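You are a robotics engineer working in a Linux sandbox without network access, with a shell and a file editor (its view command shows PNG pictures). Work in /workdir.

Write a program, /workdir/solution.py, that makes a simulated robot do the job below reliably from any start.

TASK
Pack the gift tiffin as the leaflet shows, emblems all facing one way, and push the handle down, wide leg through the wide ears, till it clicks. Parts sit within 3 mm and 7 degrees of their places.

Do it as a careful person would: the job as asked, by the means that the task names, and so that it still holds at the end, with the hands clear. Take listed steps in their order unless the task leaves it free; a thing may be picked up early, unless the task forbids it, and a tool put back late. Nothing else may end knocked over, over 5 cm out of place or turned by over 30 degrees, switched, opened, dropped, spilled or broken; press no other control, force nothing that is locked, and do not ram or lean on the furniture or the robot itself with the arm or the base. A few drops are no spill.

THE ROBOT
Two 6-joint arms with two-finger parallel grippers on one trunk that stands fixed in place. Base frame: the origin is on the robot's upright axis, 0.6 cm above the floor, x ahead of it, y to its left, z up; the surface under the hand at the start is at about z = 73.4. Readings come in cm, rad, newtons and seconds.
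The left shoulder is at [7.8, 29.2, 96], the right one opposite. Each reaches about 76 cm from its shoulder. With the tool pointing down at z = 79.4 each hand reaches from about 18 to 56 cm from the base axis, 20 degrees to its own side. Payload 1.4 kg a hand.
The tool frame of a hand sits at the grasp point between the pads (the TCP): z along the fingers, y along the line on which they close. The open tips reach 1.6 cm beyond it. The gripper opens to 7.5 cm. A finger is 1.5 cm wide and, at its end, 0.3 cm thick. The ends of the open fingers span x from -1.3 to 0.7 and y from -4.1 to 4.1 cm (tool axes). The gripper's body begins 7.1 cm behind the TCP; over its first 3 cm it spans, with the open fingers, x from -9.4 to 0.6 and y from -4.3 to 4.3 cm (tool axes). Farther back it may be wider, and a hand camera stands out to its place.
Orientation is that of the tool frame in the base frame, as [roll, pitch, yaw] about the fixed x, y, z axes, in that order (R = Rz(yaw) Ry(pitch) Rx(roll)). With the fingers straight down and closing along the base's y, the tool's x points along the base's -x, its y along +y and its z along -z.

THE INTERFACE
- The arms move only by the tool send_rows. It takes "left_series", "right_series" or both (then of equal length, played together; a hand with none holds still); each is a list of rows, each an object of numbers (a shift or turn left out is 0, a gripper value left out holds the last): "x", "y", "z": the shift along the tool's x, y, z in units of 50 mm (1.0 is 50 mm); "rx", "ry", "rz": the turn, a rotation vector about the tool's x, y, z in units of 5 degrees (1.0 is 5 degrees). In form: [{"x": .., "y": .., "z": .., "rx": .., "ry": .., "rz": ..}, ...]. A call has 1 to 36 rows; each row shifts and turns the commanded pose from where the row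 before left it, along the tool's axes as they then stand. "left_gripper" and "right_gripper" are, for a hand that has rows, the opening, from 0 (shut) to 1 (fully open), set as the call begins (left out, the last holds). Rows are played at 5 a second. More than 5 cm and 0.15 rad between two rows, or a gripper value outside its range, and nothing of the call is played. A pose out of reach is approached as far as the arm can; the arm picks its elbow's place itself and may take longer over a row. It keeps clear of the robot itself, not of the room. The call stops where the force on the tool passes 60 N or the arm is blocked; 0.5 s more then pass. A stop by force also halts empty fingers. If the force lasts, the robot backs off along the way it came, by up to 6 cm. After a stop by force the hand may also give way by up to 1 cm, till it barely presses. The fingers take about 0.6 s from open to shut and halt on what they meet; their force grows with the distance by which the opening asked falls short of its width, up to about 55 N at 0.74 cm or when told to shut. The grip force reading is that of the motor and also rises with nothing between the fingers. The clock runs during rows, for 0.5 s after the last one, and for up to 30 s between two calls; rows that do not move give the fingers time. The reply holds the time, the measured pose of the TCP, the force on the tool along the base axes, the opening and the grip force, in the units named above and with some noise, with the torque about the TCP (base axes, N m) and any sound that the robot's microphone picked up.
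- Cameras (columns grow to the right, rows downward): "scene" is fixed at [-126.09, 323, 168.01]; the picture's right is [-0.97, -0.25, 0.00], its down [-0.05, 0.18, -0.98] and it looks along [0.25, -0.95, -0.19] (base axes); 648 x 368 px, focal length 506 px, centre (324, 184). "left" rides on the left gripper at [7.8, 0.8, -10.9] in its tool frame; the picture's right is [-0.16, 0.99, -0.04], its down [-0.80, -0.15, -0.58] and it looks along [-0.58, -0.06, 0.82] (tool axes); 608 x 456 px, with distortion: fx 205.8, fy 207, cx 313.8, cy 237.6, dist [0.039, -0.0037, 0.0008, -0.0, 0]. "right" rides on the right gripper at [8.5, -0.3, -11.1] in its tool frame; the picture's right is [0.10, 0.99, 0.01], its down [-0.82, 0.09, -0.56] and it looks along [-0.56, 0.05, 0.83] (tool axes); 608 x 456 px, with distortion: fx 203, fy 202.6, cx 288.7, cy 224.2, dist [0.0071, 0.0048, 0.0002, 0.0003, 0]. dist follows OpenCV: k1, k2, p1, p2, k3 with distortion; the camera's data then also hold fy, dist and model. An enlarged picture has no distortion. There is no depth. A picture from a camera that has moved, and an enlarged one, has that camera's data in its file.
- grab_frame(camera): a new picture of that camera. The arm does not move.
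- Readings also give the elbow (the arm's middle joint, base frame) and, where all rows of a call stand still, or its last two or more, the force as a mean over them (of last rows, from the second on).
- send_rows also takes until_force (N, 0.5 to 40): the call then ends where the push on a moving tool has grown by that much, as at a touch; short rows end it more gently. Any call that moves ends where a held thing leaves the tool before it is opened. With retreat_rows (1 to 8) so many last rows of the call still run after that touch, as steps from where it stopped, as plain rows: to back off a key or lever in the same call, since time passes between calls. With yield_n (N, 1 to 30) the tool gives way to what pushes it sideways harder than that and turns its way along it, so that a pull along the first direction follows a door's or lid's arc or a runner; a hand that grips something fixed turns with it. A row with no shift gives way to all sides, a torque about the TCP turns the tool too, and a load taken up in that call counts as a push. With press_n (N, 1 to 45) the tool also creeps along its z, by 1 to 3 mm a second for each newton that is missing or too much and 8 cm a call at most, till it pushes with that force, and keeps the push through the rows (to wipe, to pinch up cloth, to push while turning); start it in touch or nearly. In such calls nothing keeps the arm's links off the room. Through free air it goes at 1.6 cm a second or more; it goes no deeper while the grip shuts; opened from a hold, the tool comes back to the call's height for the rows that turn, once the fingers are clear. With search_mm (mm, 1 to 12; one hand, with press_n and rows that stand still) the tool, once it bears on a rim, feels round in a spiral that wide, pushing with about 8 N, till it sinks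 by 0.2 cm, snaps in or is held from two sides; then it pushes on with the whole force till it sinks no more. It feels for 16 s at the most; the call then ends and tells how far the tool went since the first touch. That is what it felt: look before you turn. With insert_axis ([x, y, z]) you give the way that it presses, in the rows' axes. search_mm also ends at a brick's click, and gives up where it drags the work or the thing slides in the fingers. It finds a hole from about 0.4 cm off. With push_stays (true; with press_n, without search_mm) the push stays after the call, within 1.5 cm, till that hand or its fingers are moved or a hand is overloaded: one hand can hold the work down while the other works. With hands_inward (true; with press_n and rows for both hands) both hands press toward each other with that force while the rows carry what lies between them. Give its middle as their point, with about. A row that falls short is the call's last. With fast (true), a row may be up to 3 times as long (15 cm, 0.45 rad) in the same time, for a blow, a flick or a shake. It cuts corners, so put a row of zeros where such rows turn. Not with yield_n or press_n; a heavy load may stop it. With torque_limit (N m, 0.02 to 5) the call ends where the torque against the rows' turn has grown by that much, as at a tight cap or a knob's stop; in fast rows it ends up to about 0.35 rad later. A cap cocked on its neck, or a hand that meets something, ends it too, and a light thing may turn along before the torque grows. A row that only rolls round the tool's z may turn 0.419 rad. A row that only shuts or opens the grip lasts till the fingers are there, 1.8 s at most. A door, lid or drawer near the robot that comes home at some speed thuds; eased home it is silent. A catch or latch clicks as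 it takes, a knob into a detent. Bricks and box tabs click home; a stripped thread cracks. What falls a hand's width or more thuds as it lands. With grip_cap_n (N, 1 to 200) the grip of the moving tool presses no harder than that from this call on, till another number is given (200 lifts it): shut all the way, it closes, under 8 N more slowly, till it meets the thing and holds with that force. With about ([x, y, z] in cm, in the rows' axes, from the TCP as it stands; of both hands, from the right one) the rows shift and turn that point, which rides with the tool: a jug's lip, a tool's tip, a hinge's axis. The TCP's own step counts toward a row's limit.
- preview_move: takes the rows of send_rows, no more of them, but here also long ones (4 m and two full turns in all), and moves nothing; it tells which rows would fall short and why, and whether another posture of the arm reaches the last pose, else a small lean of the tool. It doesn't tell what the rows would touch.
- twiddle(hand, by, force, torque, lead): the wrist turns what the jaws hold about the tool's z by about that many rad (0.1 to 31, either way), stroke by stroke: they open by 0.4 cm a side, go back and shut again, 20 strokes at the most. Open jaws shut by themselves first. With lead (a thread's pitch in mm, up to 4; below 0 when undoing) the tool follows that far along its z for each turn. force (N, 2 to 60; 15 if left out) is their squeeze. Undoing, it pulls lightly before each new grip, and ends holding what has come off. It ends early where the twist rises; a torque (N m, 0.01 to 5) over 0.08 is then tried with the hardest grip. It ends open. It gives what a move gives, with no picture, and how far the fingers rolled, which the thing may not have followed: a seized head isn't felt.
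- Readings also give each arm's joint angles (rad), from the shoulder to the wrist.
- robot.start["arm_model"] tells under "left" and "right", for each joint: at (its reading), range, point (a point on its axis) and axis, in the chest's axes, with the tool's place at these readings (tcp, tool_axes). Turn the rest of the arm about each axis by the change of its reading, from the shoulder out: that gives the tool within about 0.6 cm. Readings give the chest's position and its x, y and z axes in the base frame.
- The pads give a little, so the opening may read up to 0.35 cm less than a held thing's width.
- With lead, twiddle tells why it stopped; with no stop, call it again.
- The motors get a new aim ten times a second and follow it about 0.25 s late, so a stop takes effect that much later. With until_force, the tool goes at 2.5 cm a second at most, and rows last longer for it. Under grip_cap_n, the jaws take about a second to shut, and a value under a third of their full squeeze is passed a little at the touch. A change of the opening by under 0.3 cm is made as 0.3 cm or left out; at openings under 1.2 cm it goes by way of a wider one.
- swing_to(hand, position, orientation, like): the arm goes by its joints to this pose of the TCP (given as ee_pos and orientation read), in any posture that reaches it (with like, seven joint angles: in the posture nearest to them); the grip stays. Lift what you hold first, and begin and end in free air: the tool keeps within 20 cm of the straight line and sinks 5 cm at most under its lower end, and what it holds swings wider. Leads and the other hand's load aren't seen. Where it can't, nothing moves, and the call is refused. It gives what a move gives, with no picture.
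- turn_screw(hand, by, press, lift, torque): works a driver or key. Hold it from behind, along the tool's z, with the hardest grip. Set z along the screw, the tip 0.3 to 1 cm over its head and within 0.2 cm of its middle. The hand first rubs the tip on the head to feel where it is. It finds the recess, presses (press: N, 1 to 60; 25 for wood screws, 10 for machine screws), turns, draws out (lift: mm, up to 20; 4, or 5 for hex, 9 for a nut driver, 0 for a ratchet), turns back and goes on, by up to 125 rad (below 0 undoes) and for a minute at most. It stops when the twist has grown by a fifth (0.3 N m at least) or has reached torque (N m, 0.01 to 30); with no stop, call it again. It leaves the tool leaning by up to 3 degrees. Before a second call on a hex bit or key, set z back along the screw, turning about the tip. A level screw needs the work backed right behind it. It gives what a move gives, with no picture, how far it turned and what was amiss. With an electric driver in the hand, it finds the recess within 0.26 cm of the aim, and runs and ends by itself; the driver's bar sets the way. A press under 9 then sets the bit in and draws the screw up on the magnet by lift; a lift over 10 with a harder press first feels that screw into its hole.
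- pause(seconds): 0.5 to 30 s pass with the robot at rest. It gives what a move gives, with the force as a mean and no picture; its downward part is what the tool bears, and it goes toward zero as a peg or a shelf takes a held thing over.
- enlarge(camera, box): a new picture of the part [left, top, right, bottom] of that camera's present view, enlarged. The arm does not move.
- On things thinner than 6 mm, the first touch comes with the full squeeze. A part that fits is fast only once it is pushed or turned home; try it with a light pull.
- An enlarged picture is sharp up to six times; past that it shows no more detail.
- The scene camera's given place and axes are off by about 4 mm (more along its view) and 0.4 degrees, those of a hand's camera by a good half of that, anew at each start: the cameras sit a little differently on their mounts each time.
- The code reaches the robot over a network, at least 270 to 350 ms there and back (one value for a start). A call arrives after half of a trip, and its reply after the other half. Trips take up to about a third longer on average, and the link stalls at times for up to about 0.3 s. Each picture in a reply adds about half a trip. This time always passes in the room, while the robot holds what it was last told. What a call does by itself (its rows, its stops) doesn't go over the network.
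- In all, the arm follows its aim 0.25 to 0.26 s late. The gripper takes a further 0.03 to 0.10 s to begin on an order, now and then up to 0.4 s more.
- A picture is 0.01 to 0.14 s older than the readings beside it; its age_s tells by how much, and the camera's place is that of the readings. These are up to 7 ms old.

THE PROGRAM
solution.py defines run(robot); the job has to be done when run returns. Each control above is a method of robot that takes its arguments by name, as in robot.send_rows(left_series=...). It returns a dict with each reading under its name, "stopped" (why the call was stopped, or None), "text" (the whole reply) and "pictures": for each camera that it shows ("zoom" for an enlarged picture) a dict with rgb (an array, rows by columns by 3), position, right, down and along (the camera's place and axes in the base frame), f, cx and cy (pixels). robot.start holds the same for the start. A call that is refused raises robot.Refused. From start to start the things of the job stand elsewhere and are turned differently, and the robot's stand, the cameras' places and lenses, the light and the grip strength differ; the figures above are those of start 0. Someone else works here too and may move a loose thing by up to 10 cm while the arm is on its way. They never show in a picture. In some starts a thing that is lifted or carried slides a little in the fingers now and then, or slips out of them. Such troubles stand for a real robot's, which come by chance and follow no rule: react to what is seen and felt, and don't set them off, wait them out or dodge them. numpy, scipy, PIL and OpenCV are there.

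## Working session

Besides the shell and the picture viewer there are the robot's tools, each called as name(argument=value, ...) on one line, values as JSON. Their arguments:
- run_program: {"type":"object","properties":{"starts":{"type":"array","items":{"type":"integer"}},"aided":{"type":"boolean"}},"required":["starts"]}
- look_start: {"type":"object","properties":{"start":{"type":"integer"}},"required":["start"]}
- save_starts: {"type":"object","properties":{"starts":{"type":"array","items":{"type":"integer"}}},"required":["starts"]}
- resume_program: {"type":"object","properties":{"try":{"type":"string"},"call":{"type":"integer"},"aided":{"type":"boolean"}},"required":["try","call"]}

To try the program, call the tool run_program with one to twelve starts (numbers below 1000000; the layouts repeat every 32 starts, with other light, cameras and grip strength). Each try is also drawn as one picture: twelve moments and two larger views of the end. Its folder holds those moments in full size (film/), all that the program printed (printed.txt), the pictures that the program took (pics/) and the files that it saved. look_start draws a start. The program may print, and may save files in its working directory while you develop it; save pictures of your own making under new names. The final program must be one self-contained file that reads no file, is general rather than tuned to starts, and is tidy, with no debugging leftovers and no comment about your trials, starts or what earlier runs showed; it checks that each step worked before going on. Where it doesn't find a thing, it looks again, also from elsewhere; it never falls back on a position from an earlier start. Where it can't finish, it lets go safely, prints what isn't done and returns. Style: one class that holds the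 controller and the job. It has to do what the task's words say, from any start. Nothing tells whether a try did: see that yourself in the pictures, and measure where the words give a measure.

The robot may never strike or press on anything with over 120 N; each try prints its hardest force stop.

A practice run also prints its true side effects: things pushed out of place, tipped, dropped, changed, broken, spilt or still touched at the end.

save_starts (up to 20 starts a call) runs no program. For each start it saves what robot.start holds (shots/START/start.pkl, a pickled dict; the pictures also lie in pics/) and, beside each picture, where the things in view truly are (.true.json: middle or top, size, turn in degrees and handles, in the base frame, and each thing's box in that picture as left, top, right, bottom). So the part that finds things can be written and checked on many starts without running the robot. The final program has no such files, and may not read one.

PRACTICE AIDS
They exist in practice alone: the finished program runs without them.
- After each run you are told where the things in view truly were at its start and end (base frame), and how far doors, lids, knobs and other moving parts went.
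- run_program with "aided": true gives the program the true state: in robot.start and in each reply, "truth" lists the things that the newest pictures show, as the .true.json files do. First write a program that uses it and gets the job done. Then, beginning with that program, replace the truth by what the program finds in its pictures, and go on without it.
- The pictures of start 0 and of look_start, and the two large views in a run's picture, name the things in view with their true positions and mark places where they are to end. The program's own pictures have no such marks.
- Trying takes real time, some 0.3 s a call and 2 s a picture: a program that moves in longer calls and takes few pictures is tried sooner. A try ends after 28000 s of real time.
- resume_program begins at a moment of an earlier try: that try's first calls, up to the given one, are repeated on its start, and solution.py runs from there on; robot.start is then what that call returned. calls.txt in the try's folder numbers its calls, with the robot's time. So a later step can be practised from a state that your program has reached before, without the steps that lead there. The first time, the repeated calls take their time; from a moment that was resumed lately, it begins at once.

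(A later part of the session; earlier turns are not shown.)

run_program(starts=[1], aided=true)

```text
start 1: the program ran to its end; ended at 8 s after 12 calls; force stops 0; side effects: none; picture: runs/003_start1/film.png
truly, at the start (base frame, cm): deep tiffin tin middle [34.6, 22.3, 78.5], turned -25.0 degrees; choco cookie tub middle [34.0, -2.8, 76.4], turned 168.0 degrees; choco cookie tub middle [51.0, 12.1, 76.4], turned -50.0 degrees; yellow tiffin tin middle [31.9, 37.9, 77.2], turned -46.0 degrees; cheese cookie tub middle [40.1, -18.3, 76.4], turned 124.0 degrees; red tiffin tin middle [29.4, 52.6, 77.2], turned -118.0 degrees; jam cookie tub middle [60.7, -2.0, 76.4], turned -87.0 degrees; tiffin lid middle [44.4, 50.8, 76.3], turned 76.0 degrees; tiffin handle middle [50.4, -6.5, 83.9], turned -82.0 degrees; handle stand middle [50.7, -6.5, 76.8], turned -82.0 degrees
truly, at the end (base frame, cm): deep tiffin tin middle [34.6, 22.3, 78.5], turned -25.0 degrees; choco cookie tub middle [34.0, -2.8, 76.4], turned 168.0 degrees; choco cookie tub middle [51.0, 12.1, 76.4], turned -50.0 degrees; yellow tiffin tin middle [31.9, 37.9, 77.2], turned -46.0 degrees; cheese cookie tub middle [40.1, -18.3, 76.4], turned 124.0 degrees; red tiffin tin middle [29.4, 52.6, 77.2], turned -118.0 degrees; jam cookie tub middle [60.7, -2.0, 76.4], turned -87.0 degrees; tiffin lid middle [44.4, 50.8, 76.3], turned 76.0 degrees; tiffin handle middle [50.4, -6.5, 83.9], turned -82.0 degrees; handle stand middle [50.7, -6.5, 76.8], turned -82.0 degrees
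.02]\nright_gripper_width: 7.5\nright_grasp_force: 0.1\nright_joint angles: [0.719, 0.209, 0.0, 1.41, 1.52, 1.574, 0.709]\nright_elbow: [11.58, -25.1, 121.81]\nchest position: [-0.01, 0.01, 96.0]\nchest axes: [[1.0, 0.0, 0.0], [0.0, 1.0, 0.0], [0.0, 0.0, 1.0]]', 'clock': 7.8, 'left_ee_pos': [29.69, 15.94, 103.31], 'left_orientation': [-3.119, 0.028, 3.131], 'left_ft_force': [-3.7, 1.9, -3.8], 'left_mean force': [-3.83, 1.82, -3.86], 'left_torque': [-0.06, -0.17, 0.01], 'left_gripper_width': 7.5, 'left_grasp_force': 0.1, 'left_joint angles': [0.461, 0.15, 0.0, 1.447, 1.51, 1.564, 0.452], 'left_elbow': [11.31, 27.31, 122.11], 'right_ee_pos': [25.95, -8.82, 102.61], 'right_orientation': [-3.142, 0.005, -3.131], 'right_ft_force': [-0.9, -0.4, -1.4], 'right_mean force': [-0.86, -0.66, -0.49], 'right_torque': [0.0, 0.03, 0.02], 'right_gripper_width': 7.5, 'right_grasp_force': 0.1, 'right_joint angles': [0.719, 0.209, 0.0, 1.41, 1.52, 1.574, 0.709], 'right_elbow': [11.58, -25.1, 121.81], 'chest position': [-0.01, 0.01, 96.0], 'chest axes': [[1.0, 0.0, 0.0], [0.0, 1.0, 0.0], [0.0, 0.0, 1.0]], 'truth': [{'name': 'deep tiffin tin', 'centre': [34.6, 22.3, 78.5], 'size': [11.5, 9.2, 7.4], 'yaw': -25.0, 'tilt': 0, 'foot_top_z': [74.8, 82.2]}, {'name': 'choco cookie tub', 'centre': [34.0, -2.8, 76.4], 'size': [5.4, 5.4, 3.0], 'yaw': 168.0, 'tilt': 0, 'foot_top_z': [74.8, 77.9]}, {'name': 'choco cookie tub', 'centre': [51.0, 12.1, 76.4], 'size': [5.4, 5.4, 3.0], 'yaw': -50.0, 'tilt': 0, 'foot_top_z': [74.8, 77.9]}, {'name': 'yellow tiffin tin', 'centre': [31.9, 37.9, 77.2], 'size': [11.5, 9.2, 4.7], 'yaw': -46.0, 'tilt': 0, 'foot_top_z': [74.8, 79.6]}, {'name': 'cheese cookie tub', 'centre': [40.1, -18.3, 76.4], 'size': [5.4, 5.4, 3.0], 'yaw': 124.0, 'tilt': 0, 'foot_top_z': [74.8, 77.9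]}, {'name': 'red tiffin tin', 'centre': [29.4, 52.6, 77.2], 'size': [11.5, 9.2, 4.7], 'yaw': -118.0, 'tilt': 0, 'foot_top_z': [74.8, 79.6]}, {'name': 'jam cookie tub', 'centre': [60.7, -2.0, 76.4], 'size': [5.4, 5.4, 3.0], 'yaw': -87.0, 'tilt': 0, 'foot_top_z': [74.8, 77.9]}, {'name': 'tiffin lid', 'centre': [44.4, 50.8, 76.3], 'size': [9.1, 9.1, 2.9], 'yaw': 76.0, 'tilt': 0, 'foot_top_z': [74.8, 77.8]}, {'name': 'tiffin handle', 'centre': [50.4, -6.5, 83.9], 'size': [10.5, 2.0, 16.1], 'yaw': -82.0, 'tilt': 2, 'foot_top_z': [75.8, 92.0]}, {'name': 'handle stand', 'centre': [50.7, -6.5, 76.8], 'size': [16.1, 7.6, 4.0], 'yaw': -82.0, 'tilt': 0, 'foot_top_z': [74.8, 78.8]}], 'pictures': {}}
```

```bash
cd /workdir; ls -R runs | head -60; cut -c1-700 runs/003_start1/printed.txt | head -80; cat runs/003_start1/calls.txt
```

```text
runs:
003_start1

runs/003_start1:
calls.txt
film
film.png
pics
printed.txt
solution.py

runs/003_start1/film:
00_0s.png
01_0s.png
02_0s.png
03_6s.png
04_6s.png
05_6s.png
06_6s.png
07_6s.png
08_6s.png
09_8s.png
10_8s.png
11_8s.png

runs/003_start1/pics:
000_left.json
000_left.png
000_right.json
000_right.png
000_scene.json
000_scene.png
001_zoom.json
001_zoom.png
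002_zoom.json
002_zoom.png
003_zoom.json
003_zoom.png
004_zoom.json
004_zoom.png
005_zoom.json
005_zoom.png
006_zoom.json
006_zoom.png
007_zoom.json
007_zoom.png
008_zoom.json
008_zoom.png
009_left.json
009_left.png
['Refused', 'start']
[{'name': 'deep tiffin tin', 'centre': [34.6, 22.3, 78.5], 'size': [11.5, 9.2, 7.4], 'yaw': -25.0, 'tilt': 0, 'foot_top_z': [74.8, 82.2]}, {'name': 'choco cookie tub', 'centre': [34.0, -2.8, 76.4], 'size': [5.4, 5.4, 3.0], 'yaw': 168.0, 'tilt': 0, 'foot_top_z': [74.8, 77.9]}, {'name': 'choco cookie tub', 'centre': [51.0, 12.1, 76.4], 'size': [5.4, 5.4, 3.0], 'yaw': -50.0, 'tilt': 0, 'foot_top_z': [74.8, 77.9]}, {'name': 'yellow tiffin tin', 'centre': [31.9, 37.9, 77.2], 'size': [11.5, 9.2, 4.7], 'yaw': -46.0, 'tilt': 0, 'foot_top_z': [74.8, 79.6]}, {'name': 'cheese cookie tub', 'centre': [40.1, -18.3, 76.4], 'size': [5.4, 5.4, 3.0], 'yaw': 124.0, 'tilt': 0, 'foot_top_z': [74.8, 77.9]}, {'nam
2.10 times; it has an f, cx and cy of its own
{'position': array([-25.74, 159.29, 152.12]), 'right': array([-0.9711, -0.2388,  0.    ]), 'down': array([-0.0771,  0.3136, -0.9464]), 'along': array([ 0.226, -0.919, -0.323]), 'f': 1063.1, 'cx': 681.3, 'cy': 18.9, 'age_s': 0.049, 'rgb': (368, 648, 3)} ['stopped', 'text', '2.10 times; it has an f, cx and cy of its own', 'truth', 'pictures']
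4.33 times; it has an f, cx and cy of its own
{'position': array([-25.74, 159.29, 152.12]), 'right': array([-0.9711, -0.2388,  0.    ]), 'down': array([-0.0771,  0.3136, -0.9464]), 'along': array([ 0.226, -0.919, -0.323]), 'f': 2188.7, 'cx': 687.7, 'cy': 60.6, 'age_s': 0.033, 'rgb': (368, 648, 3)} ['stopped', 'text', '4.33 times; it has an f, cx and cy of its own', 'truth', 'pictures']
3.68 times; it has an f, cx and cy of its own
{'position': array([-25.74, 159.29, 152.12]), 'right': array([-0.9711, -0.2388,  0.    ]), 'down': array([-0.0771,  0.3136, -0.9464]), 'along': array([ 0.226, -0.919, -0.323]), 'f': 1860.4, 'cx': 743.5, 'cy': -169.3, 'age_s': 0.04, 'rgb': (368, 648, 3)} ['stopped', 'text', '3.68 times; it has an f, cx and cy of its own', 'truth', 'pictures']
4.61 times; it has an f, cx and cy of its own
{'position': array([ 21.57,  17.27, 113.09]), 'right': array([0.1957, 0.9807, 0.0085]), 'down': array([ 0.7516, -0.1555,  0.641 ]), 'along': array([ 0.6298, -0.1191, -0.7675]), 'f': 1119.8, 'cx': 92.9, 'cy': 590.2, 'age_s': 0.024, 'rgb': (454, 608, 3)} ['stopped', 'text', '4.61 times; it has an f, cx and cy of its own', 'truth', 'pictures']
3.91 times; it has an f, cx and cy of its own
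{'position': array([ 21.57,  17.27, 113.09]), 'right': array([0.1957, 0.9807, 0.0085]), 'down': array([ 0.7516, -0.1555,  0.641 ]), 'along': array([ 0.6298, -0.1191, -0.7675]), 'f': 949.7, 'cx': -302.2, 'cy': 736.1, 'age_s': 0.027, 'rgb': (454, 608, 3)} ['stopped', 'text', '3.91 times; it has an f, cx and cy of its own', 'truth', 'pictures']
5.85 times; it has an f, cx and cy of its own
{'position': array([ 21.57,  17.27, 113.09]), 'right': array([0.1957, 0.9807, 0.0085]), 'down': array([ 0.7516, -0.1555,  0.641 ]), 'along': array([ 0.6298, -0.1191, -0.7675]), 'f': 1419.6, 'cx': -935.1, 'cy': 621.4, 'age_s': 0.044, 'rgb': (454, 608, 3)} ['stopped', 'text', '5.85 times; it has an f, cx and cy of its own', 'truth', 'pictures']
4.14 times; it has an f, cx and cy of its own
{'position': array([ 17.91,  -9.34, 113.17]), 'right': array([-0.0629,  0.9963,  0.0592]), 'down': array([0.7438, 0.0072, 0.6685]), 'along': array([ 0.6656,  0.086 , -0.7414]), 'f': 1058.7, 'cx': 338.9, 'cy': 130.5, 'age_s': 0.018, 'rgb': (454, 608, 3)} ['stopped', 'text', '4.14 times; it has an f, cx and cy of its own', 'truth', 'pictures']
4.58 times; it has an f, cx and cy of its own
{'position': array([ 17.91,  -9.34, 113.17]), 'right': array([-0.0629,  0.9963,  0.0592]), 'down': array([0.7438, 0.0072, 0.6685]), 'along': array([ 0.6656,  0.086 , -0.7414]), 'f': 1170.2, 'cx': -596.1, 'cy': 506.3, 'age_s': 0.035, 'rgb': (454, 608, 3)} ['stopped', 'text', '4.58 times; it has an f, cx and cy of its own', 'truth', 'pictures']
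taken ['stopped', 'text', 'taken', 'truth', 'pictures'] dict_keys(['left'])
clock: 6.0
left_ee_pos: [29.69, 15.94, 103.31]
left_orientation: [-3.119, 0.028, 3.131]
left_ft_force: [-3.7, 2.0, -3.8]
left_torque: [-0.07, -0.17, -0.01]
left_gripper_width: 7.5
left_grasp_force: 0.1
left_joint angles: [0.461, 0.15, 0.0, 1.447, 1.51, 1.564, 0.452]
left_elbow: [11.31, 27.31, 122.11]
left hand out of reach, approached as far as the arm can: row 2 (row 2: joint 4 at its end (1 is at the shoulder); short by 1.1 cm and 0.0 rad)
right_ee_pos: [25.95, -8.82, 102.61]
right_orientation: [-3.142, 0.005, -3.131]
right_ft_force: [-0.4, -0.3, 0.3]
right_torque: [0.0, -0.01, 0.01]
right_gripper_width: 7.5
right_grasp_force: 0.1
right_joint angles: [0.719, 0.209, 0.0, 1.41, 1.52, 1.574, 0.709]
right_elbow: [11.58, -25.1, 121.81]
left joints allow a turn about the tool's z of: [2.618, -1.571]
chest position: [-0.01, 0.01, 96.0]
chest axes: [[1.0, 0.0, 0.0], [0.0, 1.0, 0.0], [0.0, 0.0, 1.0]] ['stopped', 'text', 'clock', 'left_ee_pos', 'left_orientation', 'left_ft_force', 'left_torque', 'left_gripper_width', 'left_grasp_force', 'left_joint angles', 'left_elbow', 'left hand out of reach, approached as far as the arm can', 'right_ee_pos', 'right_orientation', 'right_ft_force', 'right_torque', 'right_gripper_width', 'right_grasp_force', 'right_joint angles', 'right_elbow', "left joints allow a turn about the tool's z of", 'chest position', 'chest axes', 'truth', 'pictures'] dict_keys([])
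{'stopped': None, 'text': 'left hand would fall short: row 1 (row 1: joint 4 at its end (1 is at the shoulder); short by 58.1 cm and 0.0 rad; no clear posture reaches the last pose from here)', 'left hand would fall short': 'row 1 (row 1: joint 4 at its end (1 is at the shoulder); short by 58.1 cm and 0.0 rad; no clear posture reaches the last pose from here)', 'truth': [{'name': 'deep tiffin tin', 'centre': [34.6, 22.3, 78.5], 'size': [11.5, 9.2, 7.4], 'yaw': -25.0, 'tilt': 0, 'foot_top_z': [74.8, 82.2]}, {'name': 'choco cookie tub', 'centre': [34.0, -2.8, 76.4], 'size': [5.4, 5.4, 3.0], 'yaw': 168.0, 'tilt': 0, 'foot_top_z': [74.8, 77.9]}, {'name': 'choco cookie tub', 'centre': [51.0, 12.1
{'stopped': None, 'text': 'clock: 7.8\nleft_ee_pos: [29.69, 15.94, 103.31]\nleft_orientation: [-3.119, 0.028, 3.131]\nleft_ft_force: [-3.7, 1.9, -3.8]\nleft_mean force: [-3.83, 1.82, -3.86]\nleft_torque: [-0.06, -0.17, 0.01]\nleft_gripper_width: 7.5\nleft_grasp_force: 0.1\nleft_joint angles: [0.461, 0.15, 0.0, 1.447, 1.51, 1.564, 0.452]\nleft_elbow: [11.31, 27.31, 122.11]\nright_ee_pos: [25.95, -8.82, 102.61]\nright_orientation: [-3.142, 0.005, -3.131]\nright_ft_force: [-0.9, -0.4, -1.4]\nright_mean force: [-0.86, -0.66, -0.49]\nright_torque: [0.0, 0.03, 0.02]\nright_gripper_width: 7.5\nright_grasp_force: 0.1\nright_joint angles: [0.719, 0.209, 0.0, 1.41, 1.52, 1.574, 0.709]\nright_elbow: [1
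1 0.2 s enlarge
2 0.8 s enlarge
3 1.3 s enlarge
4 1.8 s enlarge
5 2.4 s enlarge
6 3.0 s enlarge
7 3.5 s enlarge
8 4.0 s enlarge
9 4.6 s grab_frame
10 6.0 s send_rows
11 6.4 s preview_move
12 7.8 s pause
```

```bash
cd /workdir; python3 -c "
import cv2,numpy as np
P='runs/003_start1/pics/'
a=cv2.imread(P+'001_zoom.png');cv2.imwrite('v/a.png',cv2.resize(a[:,130:520],None,fx=2.5,fy=2.5,interpolation=cv2.INTER_CUBIC))
z=[cv2.imread(P+'%03d_zoom.png'%i)[::-1,::-1] for i in range(4,9)]+[cv2.resize(cv2.imread(P+'002_zoom.png')[:,80:570],(608,454))]
cv2.imwrite('v/b.png',np.vstack([np.hstack(z[i:i+2]) for i in (0,2,4)]))
"
```

```text
(no output)
```

View /workdir/v/a.png

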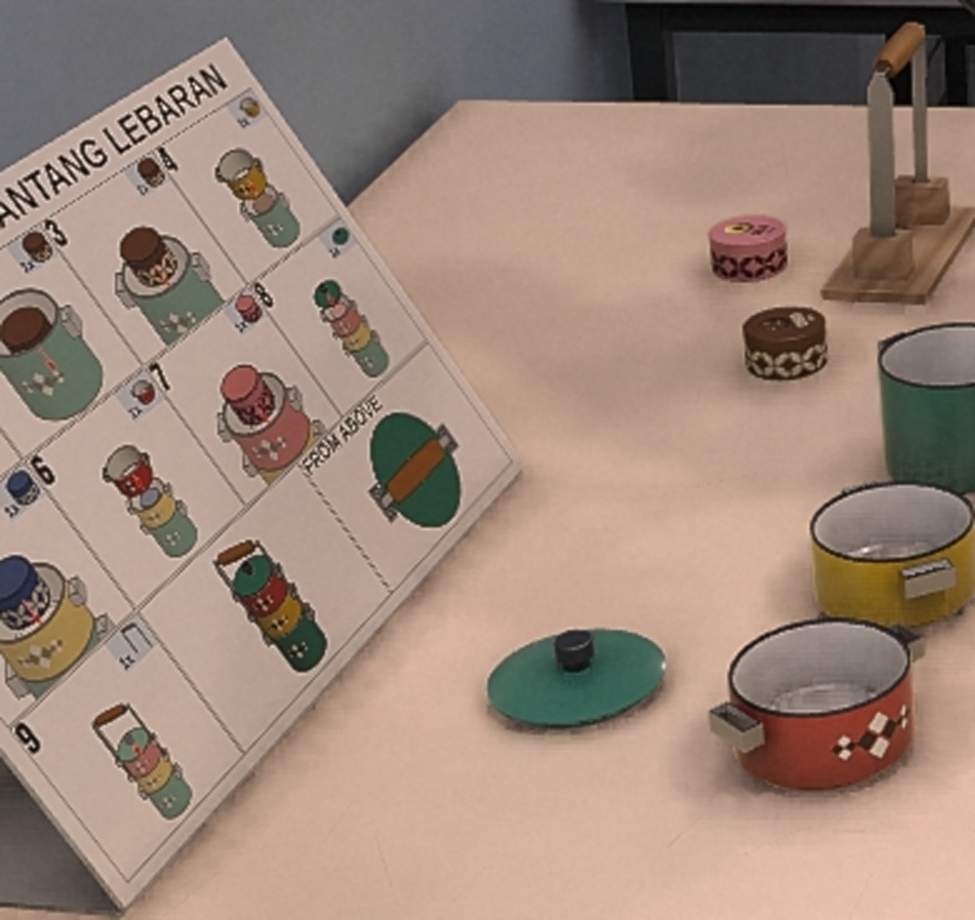

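View /workdir/v/b.png

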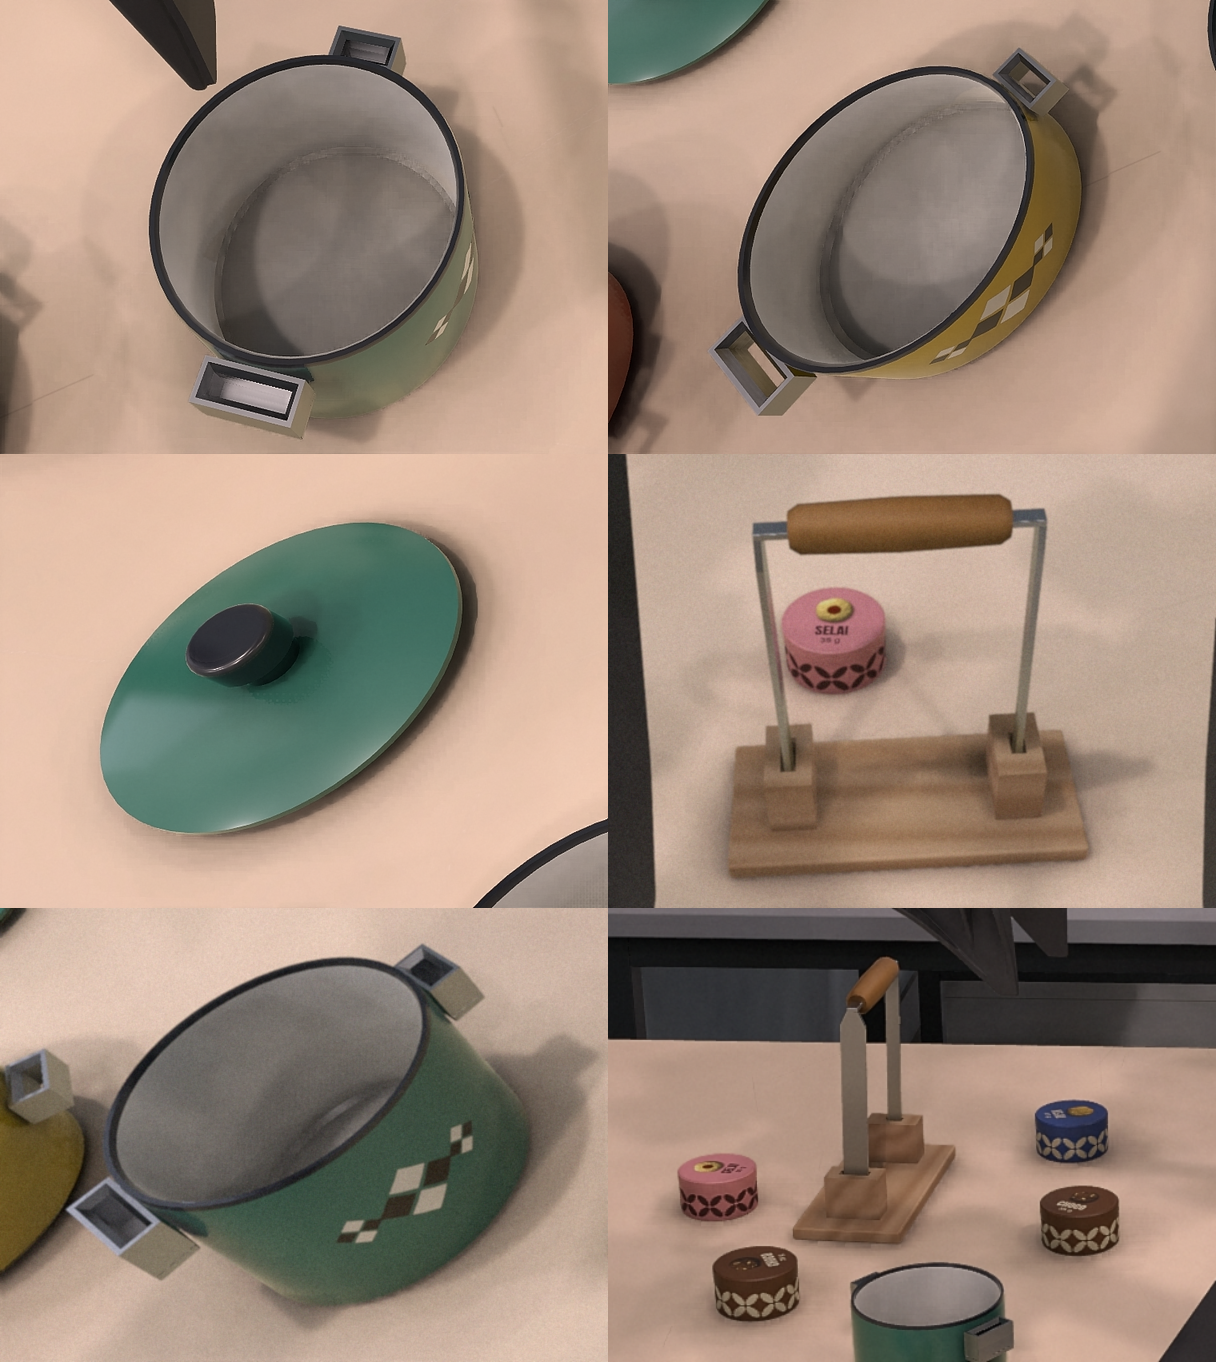

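View /workdir/runs/003_start1/film.png

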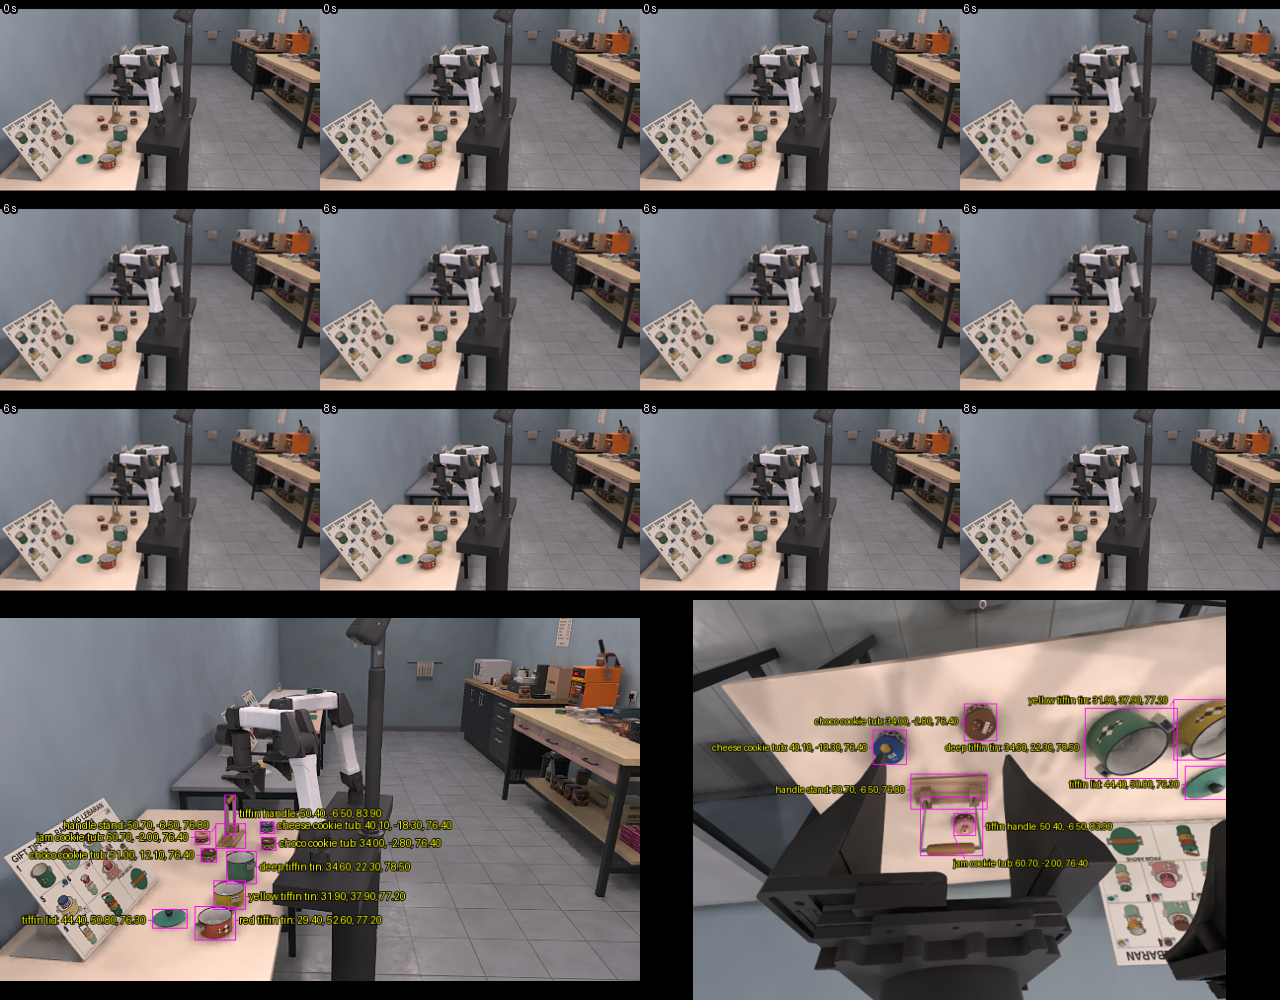

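```bash
cd /workdir; cat > layouts2.py <<'E'
import json,pickle,numpy as np,cv2
col={'deep':(0,120,0),'yell':(0,200,230),'red ':(0,0,220),'choc':(30,60,110),'chee':(220,80,0),'jam ':(200,130,255)}
tiles=[];ext={}
for s in range(32):
    T={}
    for c in ['scene','left','right']:
        for t in json.load(open(f'shots/{s}/pics/000_{c}.true.json'))['things']:
            T[(t['name'],tuple(t['centre']))]=t
    d=pickle.load(open(f'shots/{s}/start.pkl','rb'))
    im=np.full((200,330,3),255,np.uint8);k=2.3
    P=lambda x,y:(int(200-y*k),int(195-x*k))
    for t in T.values():
        x,y,z=t['centre'];n=t['name'];a=np.radians(t['yaw']);u=np.array([np.cos(a),np.sin(a)])
        ext.setdefault(n,[]).append([x,y,np.hypot(x-6,y-30),np.hypot(x-6,y+30),t['yaw'],t['size'][0],t['foot_top_z'][0],t['tilt']])
        if n=='handle stand':continue
        if n=='tiffin handle':
            cv2.arrowedLine(im,P(x-8*u[0],y-8*u[1]),P(x+8*u[0],y+8*u[1]),(0,0,0),2);continue
        cv2.circle(im,P(x,y),int(t['size'][1]/2*k),col.get(n[:4],(180,200,0)),-1)
        if 'tiffin tin' in n: cv2.line(im,P(x,y),P(x+7*u[0],y+7*u[1]),(0,0,0),1)
    for y,h in((30,'left'),(-30,'right')):
        cv2.circle(im,P(6,y),4,(0,0,0),-1);cv2.circle(im,P(6,y),int(50*k),(170,170,170),1)
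        cv2.drawMarker(im,P(*d[h+'_ee_pos'][:2]),(0,0,0),markerSize=6)
    cv2.putText(im,str(s),(3,15),0,.5,(0,0,0));im[-1]=0;im[:,-1]=0
    tiles.append(im)
cv2.imwrite('v/a.png',np.vstack([np.hstack(tiles[i:i+4]) for i in range(0,32,4)]))
np.set_printoptions(precision=1,suppress=True,linewidth=150)
for n,v in ext.items(): print(n,len(v),np.min(v,0),np.max(v,0))
print(np.sort(np.array(ext['deep tiffin tin'])[:,2]))
print(np.sort(np.array(ext['tiffin handle'])[:,2:4].min(1)))
E
python3 layouts2.py
python3 -c "
import cv2,numpy as np
ims=[cv2.imread(f'shots/{s}/pics/000_right.png')[::-1,::-1][0:260,0:200] for s in range(32)]
cv2.imwrite('v/b.png',np.vstack([np.hstack(ims[i:i+8]) for i in range(0,32,8)]))
"
```

```text
deep tiffin tin 32 [  25.6  -10.4   20.7   34.8 -179.    11.2   73.1    0. ] [ 67.5  40.7  61.9  84.7 178.   12.2  74.9   0. ]
choco cookie tub 63 [  21.4  -36.4   20.8   24.9 -179.     5.3   73.1    0. ] [ 70.4  34.2  79.7  79.2 180.    5.8  74.9   0. ]
yellow tiffin tin 32 [  22.     8.8   25.6   51.3 -178.    11.2   73.1    0. ] [ 68.3  72.6  64.  103.8 178.   12.2  74.9   0. ]
cheese cookie tub 32 [  24.5  -34.3   18.5   24.4 -170.     5.3   73.1    0. ] [ 65.9  35.3  78.4  78.9 170.    5.8  74.9   0. ]
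red tiffin tin 32 [  16.6   17.    22.    53.7 -169.    11.2   73.1    0. ] [ 61.5  70.4  56.2 104.8 172.   12.2  74.9   0. ]
jam cookie tub 32 [  25.5  -30.    24.1   19.5 -173.     5.3   73.1    0. ] [ 64.5  28.2  74.2  66.5 179.    5.8  74.9   0. ]
tiffin lid 32 [  19.5   -9.5   16.9   44.4 -159.     8.9   73.1    0. ] [ 53.4  77.1  55.8 108.3 166.    9.7  74.9   0. ]
tiffin handle 32 [  42.8  -31.2   49.5   38.7 -155.    10.3   74.     2. ] [ 69.9  16.8  82.5  79.2 -44.   11.2  75.8   2. ]
handle stand 23 [  43.1  -31.1   49.7   39.  -155.    15.8   73.1    0. ] [ 63.5  12.4  82.7  65.8 -50.   17.2  74.9   0. ]
leaflet 1 [ 63.5  55.   62.7 102.6 -83.   44.   73.1   0. ] [ 63.5  55.   62.7 102.6 -83.   44.   73.1   0. ]
[20.7 23.4 27.4 29.6 32.3 34.1 35.9 36.8 37.6 39.2 39.9 40.7 41.1 41.9 42.9 43.1 44.  44.1 46.3 46.4 47.3 47.5 47.8 47.9 48.5 48.9 49.6 50.1 52.
 52.7 57.1 61.9]
[38.7 39.1 43.8 44.  45.8 49.  49.5 49.8 50.2 51.5 53.  53.5 53.5 54.2 55.5 55.9 57.4 57.5 57.8 57.9 58.4 59.2 60.1 61.5 62.2 63.1 63.5 64.5 65.2
 65.4 65.6 66.5]
```

View /workdir/v/a.png

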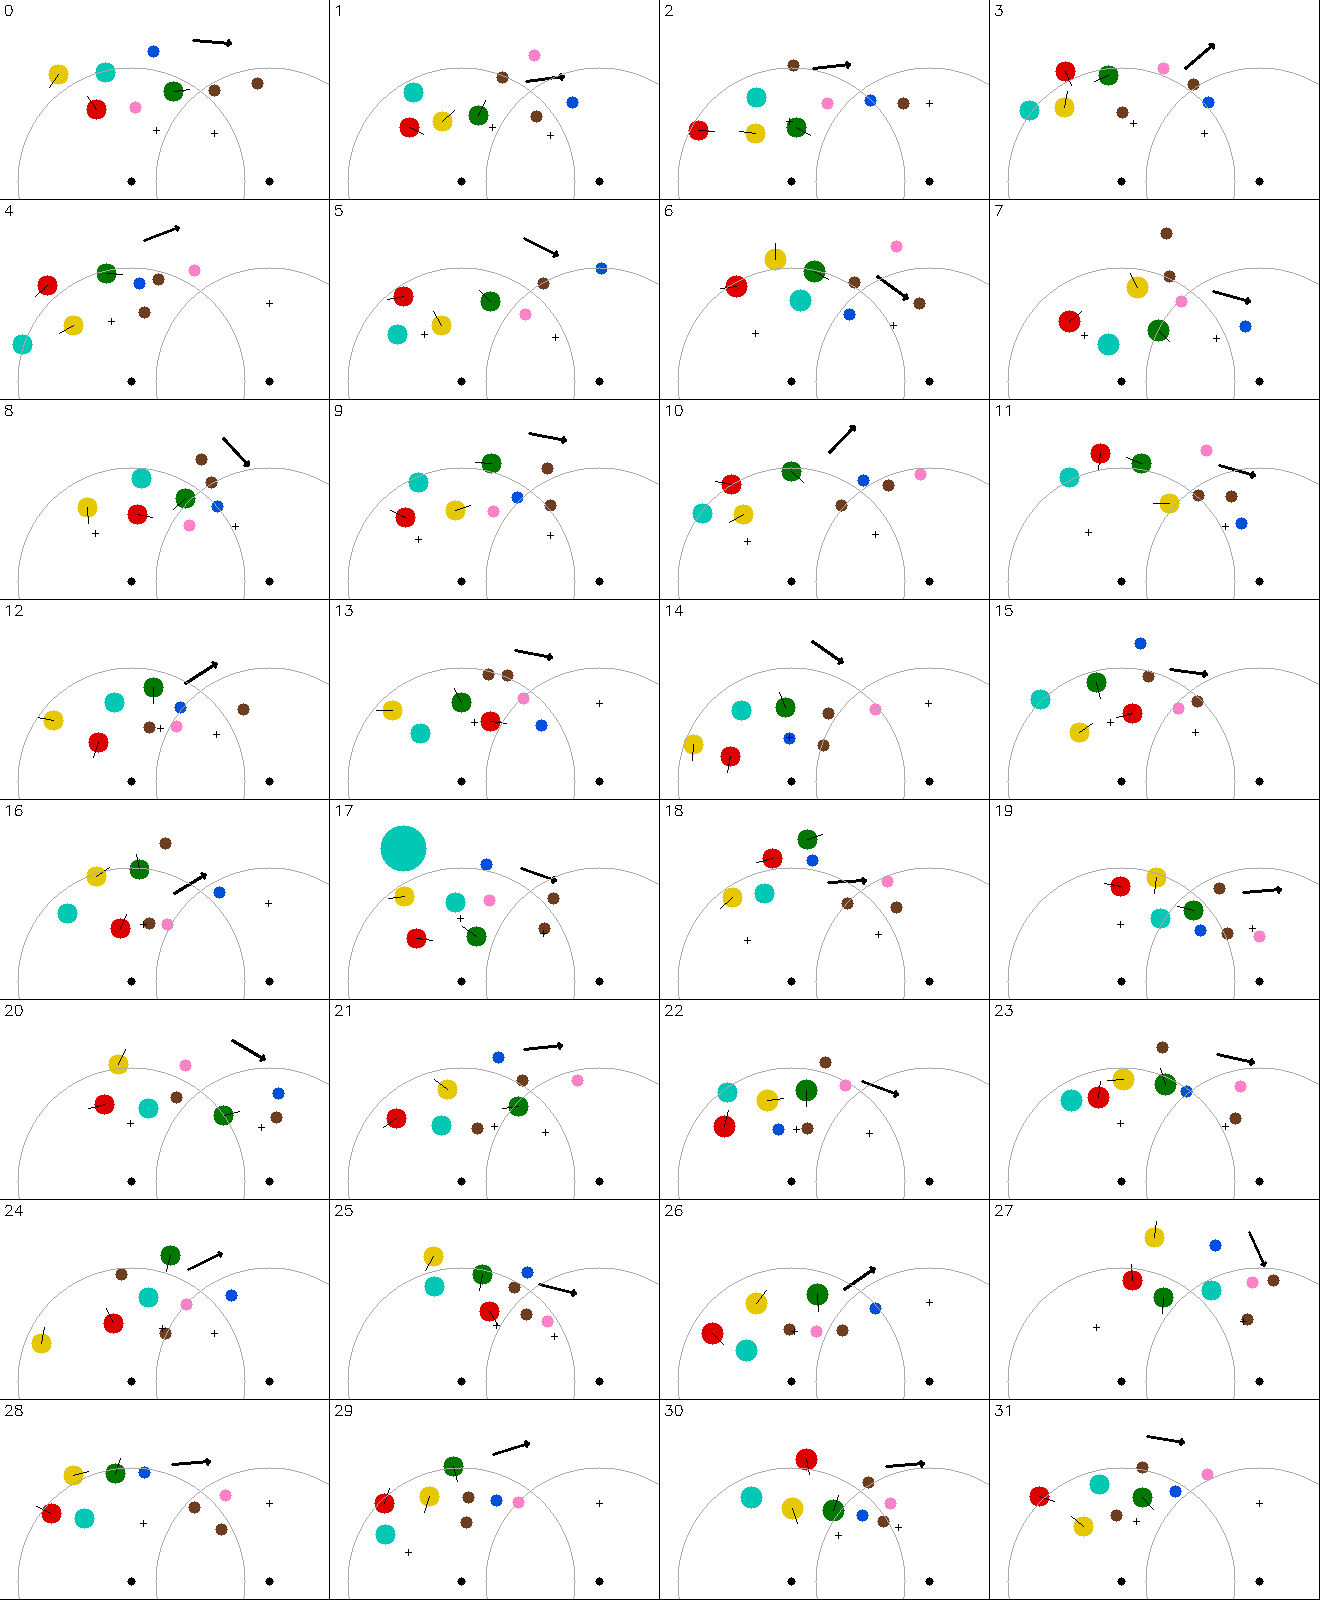

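View /workdir/v/b.png

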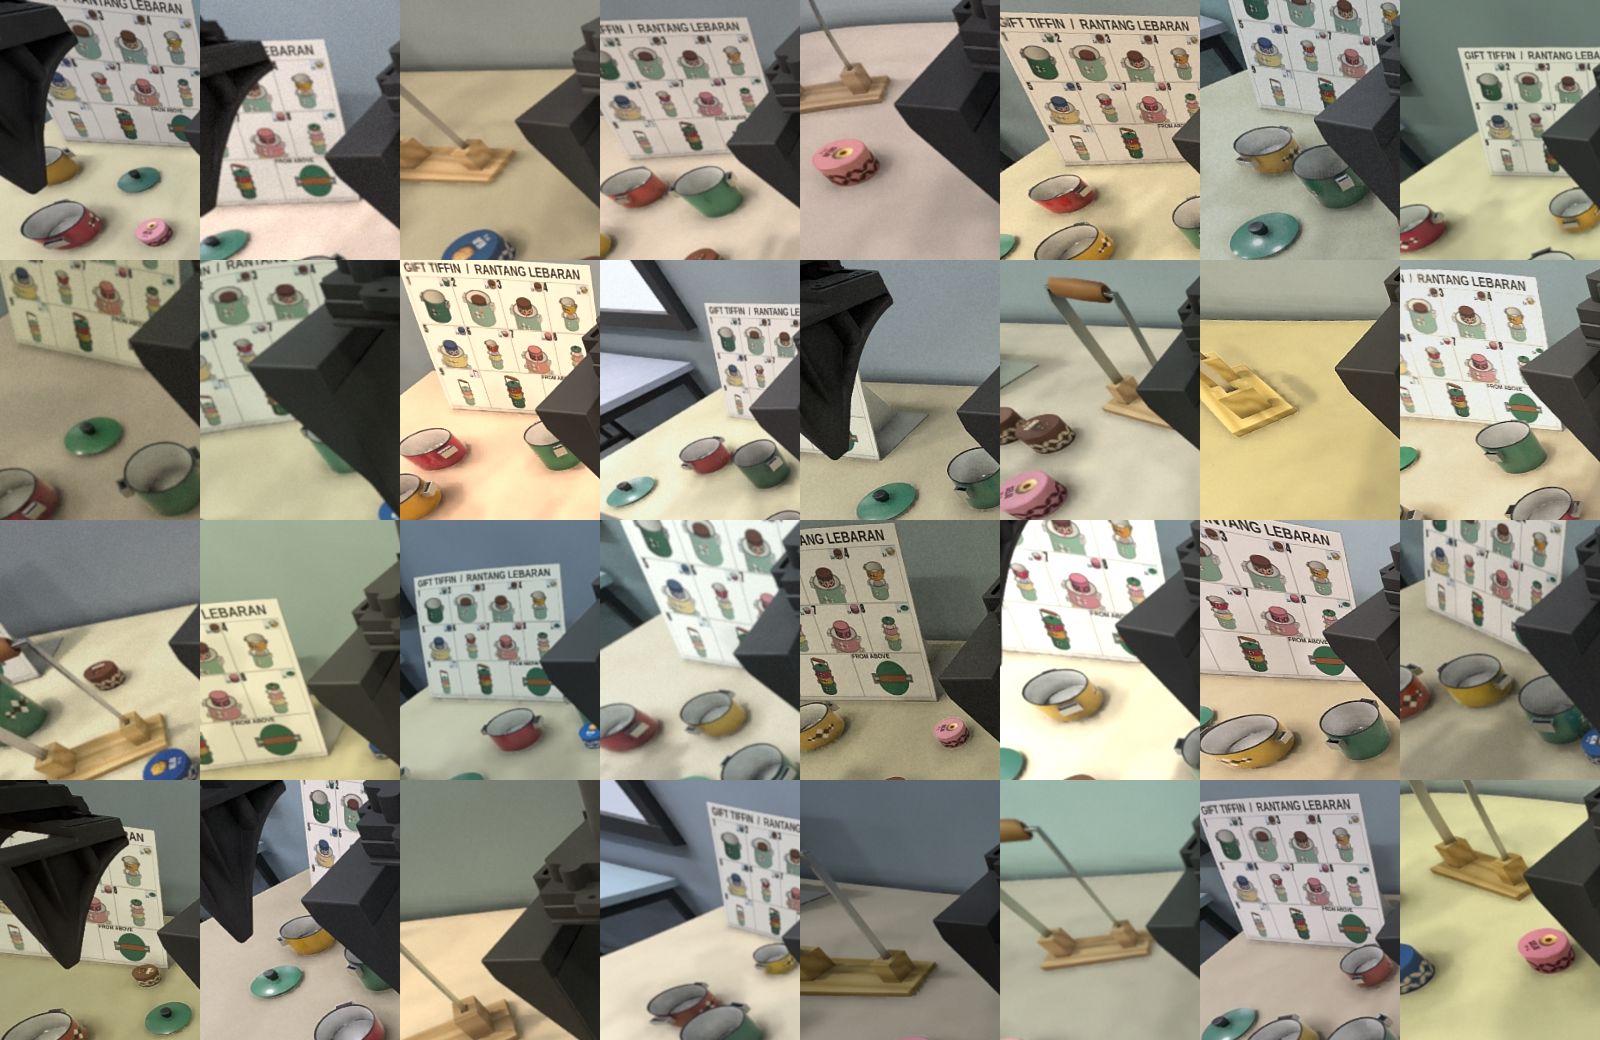

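look_start(start=3)

```text
clock: 0.0
left_ee_pos: [31.12, 24.56, 101.09]
left_orientation: [3.14, 0.009, 3.135]
left_ft_force: [-1.0, 0.7, -1.7]
left_torque: [-0.01, -0.02, 0.01]
left_gripper_width: 7.5
left_grasp_force: 0.0
left_joint angles: [0.185, 0.106, 0.0, 1.59, 1.438, 1.574, 0.176]
left_elbow: [10.69, 29.1, 122.27]
right_ee_pos: [26.64, -6.5, 101.16]
right_orientation: [3.14, 0.007, -3.129]
right_ft_force: [-1.0, -1.0, -0.2]
right_torque: [0.01, -0.01, 0.01]
right_gripper_width: 7.5
right_grasp_force: 0.0
right_joint angles: [0.757, 0.279, 0.0, 1.379, 1.478, 1.574, 0.745]
right_elbow: [12.8, -23.6, 121.39]
chest position: [0.02, -0.01, 95.98]
chest axes: [[1.0, 0.0002, 0.0], [-0.0002, 1.0, 0.0], [0.0, 0.0, 1.0]]
pictures: runs/004_start3/pics/000_scene.png, runs/004_start3/pics/000_right.png, runs/004_start3/pics/000_left.png
```

```bash
cd /workdir; python3 -c "
import cv2,numpy as np
ims=[cv2.imread(f'shots/{s}/pics/000_left.png')[::-1,::-1][0:300,0:260] for s in [2,4,12,13,14,16,26,28,29,31]]
a=np.vstack([np.hstack(ims[i:i+5]) for i in range(0,10,5)])
b=np.hstack([cv2.imread('runs/004_start3/pics/000_scene.png'),cv2.imread('runs/004_start3/pics/000_left.png')[:368],np.zeros((368,44,3),np.uint8)])
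cv2.imwrite('v/b.png',np.vstack([a,b]))
"; grep -o '{"name": "leaflet[^}]*}' shots/*/pics/*.true.json; python3 - <<'E'
import pickle,numpy as np
from scipy.spatial.transform import Rotation as Ro
np.set_printoptions(precision=2,suppress=True,linewidth=150)
A=[]
for s in range(32):
    d=pickle.load(open(f'/workdir/shots/{s}/start.pkl','rb'))
    for h in ['left','right']:
        p=d['pictures'][h];R=Ro.from_euler('xyz',d[h+'_orientation']).as_matrix()
        A.append(np.r_[R.T@(p['position']-d[h+'_ee_pos']),R.T@p['along'],(R.T@p['right'])[0],p['f'],p['cx'],p['cy'],p['dist'][:2],p['model']=='radial'])
print(np.min(A,0));print(np.max(A,0))
E
python3 -c "import mujoco" ; pip list 2>/dev/null | head -40; which gcc g++
```

```text
shots/17/pics/000_left.true.json:{"name": "leaflet", "centre": [63.5, 55.0, 87.0], "size": [44.0, 20.2, 27.8], "yaw": -83.0, "tilt": 0, "foot_top_z": [73.1, 100.9], "box": [329, 178, 635, 413]}
shots/17/pics/000_right.true.json:{"name": "leaflet", "centre": [63.5, 55.0, 87.0], "size": [44.0, 20.2, 27.8], "yaw": -83.0, "tilt": 0, "foot_top_z": [73.1, 100.9], "box": [463, 200, 644, 377]}
shots/17/pics/000_scene.true.json:{"name": "leaflet", "centre": [63.5, 55.0, 87.0], "size": [44.0, 20.2, 27.8], "yaw": -83.0, "tilt": 0, "foot_top_z": [73.1, 100.9], "box": [36, 195, 147, 309]}
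[  7.44  -1.24 -11.12  -0.68  -0.12   0.73  -0.2  195.6  285.8  214.3    0.    -0.04   1.  ]
[  8.83   1.32 -10.47  -0.54   0.13   0.84   0.18 283.2  322.2  239.5    0.08   0.01   1.  ]which: no gcc in (/usr/local/sbin:/usr/local/bin:/usr/sbin:/usr/bin:/sbin:/bin)
which: no g++ in (/usr/local/sbin:/usr/local/bin:/usr/sbin:/usr/bin:/sbin:/bin)
```

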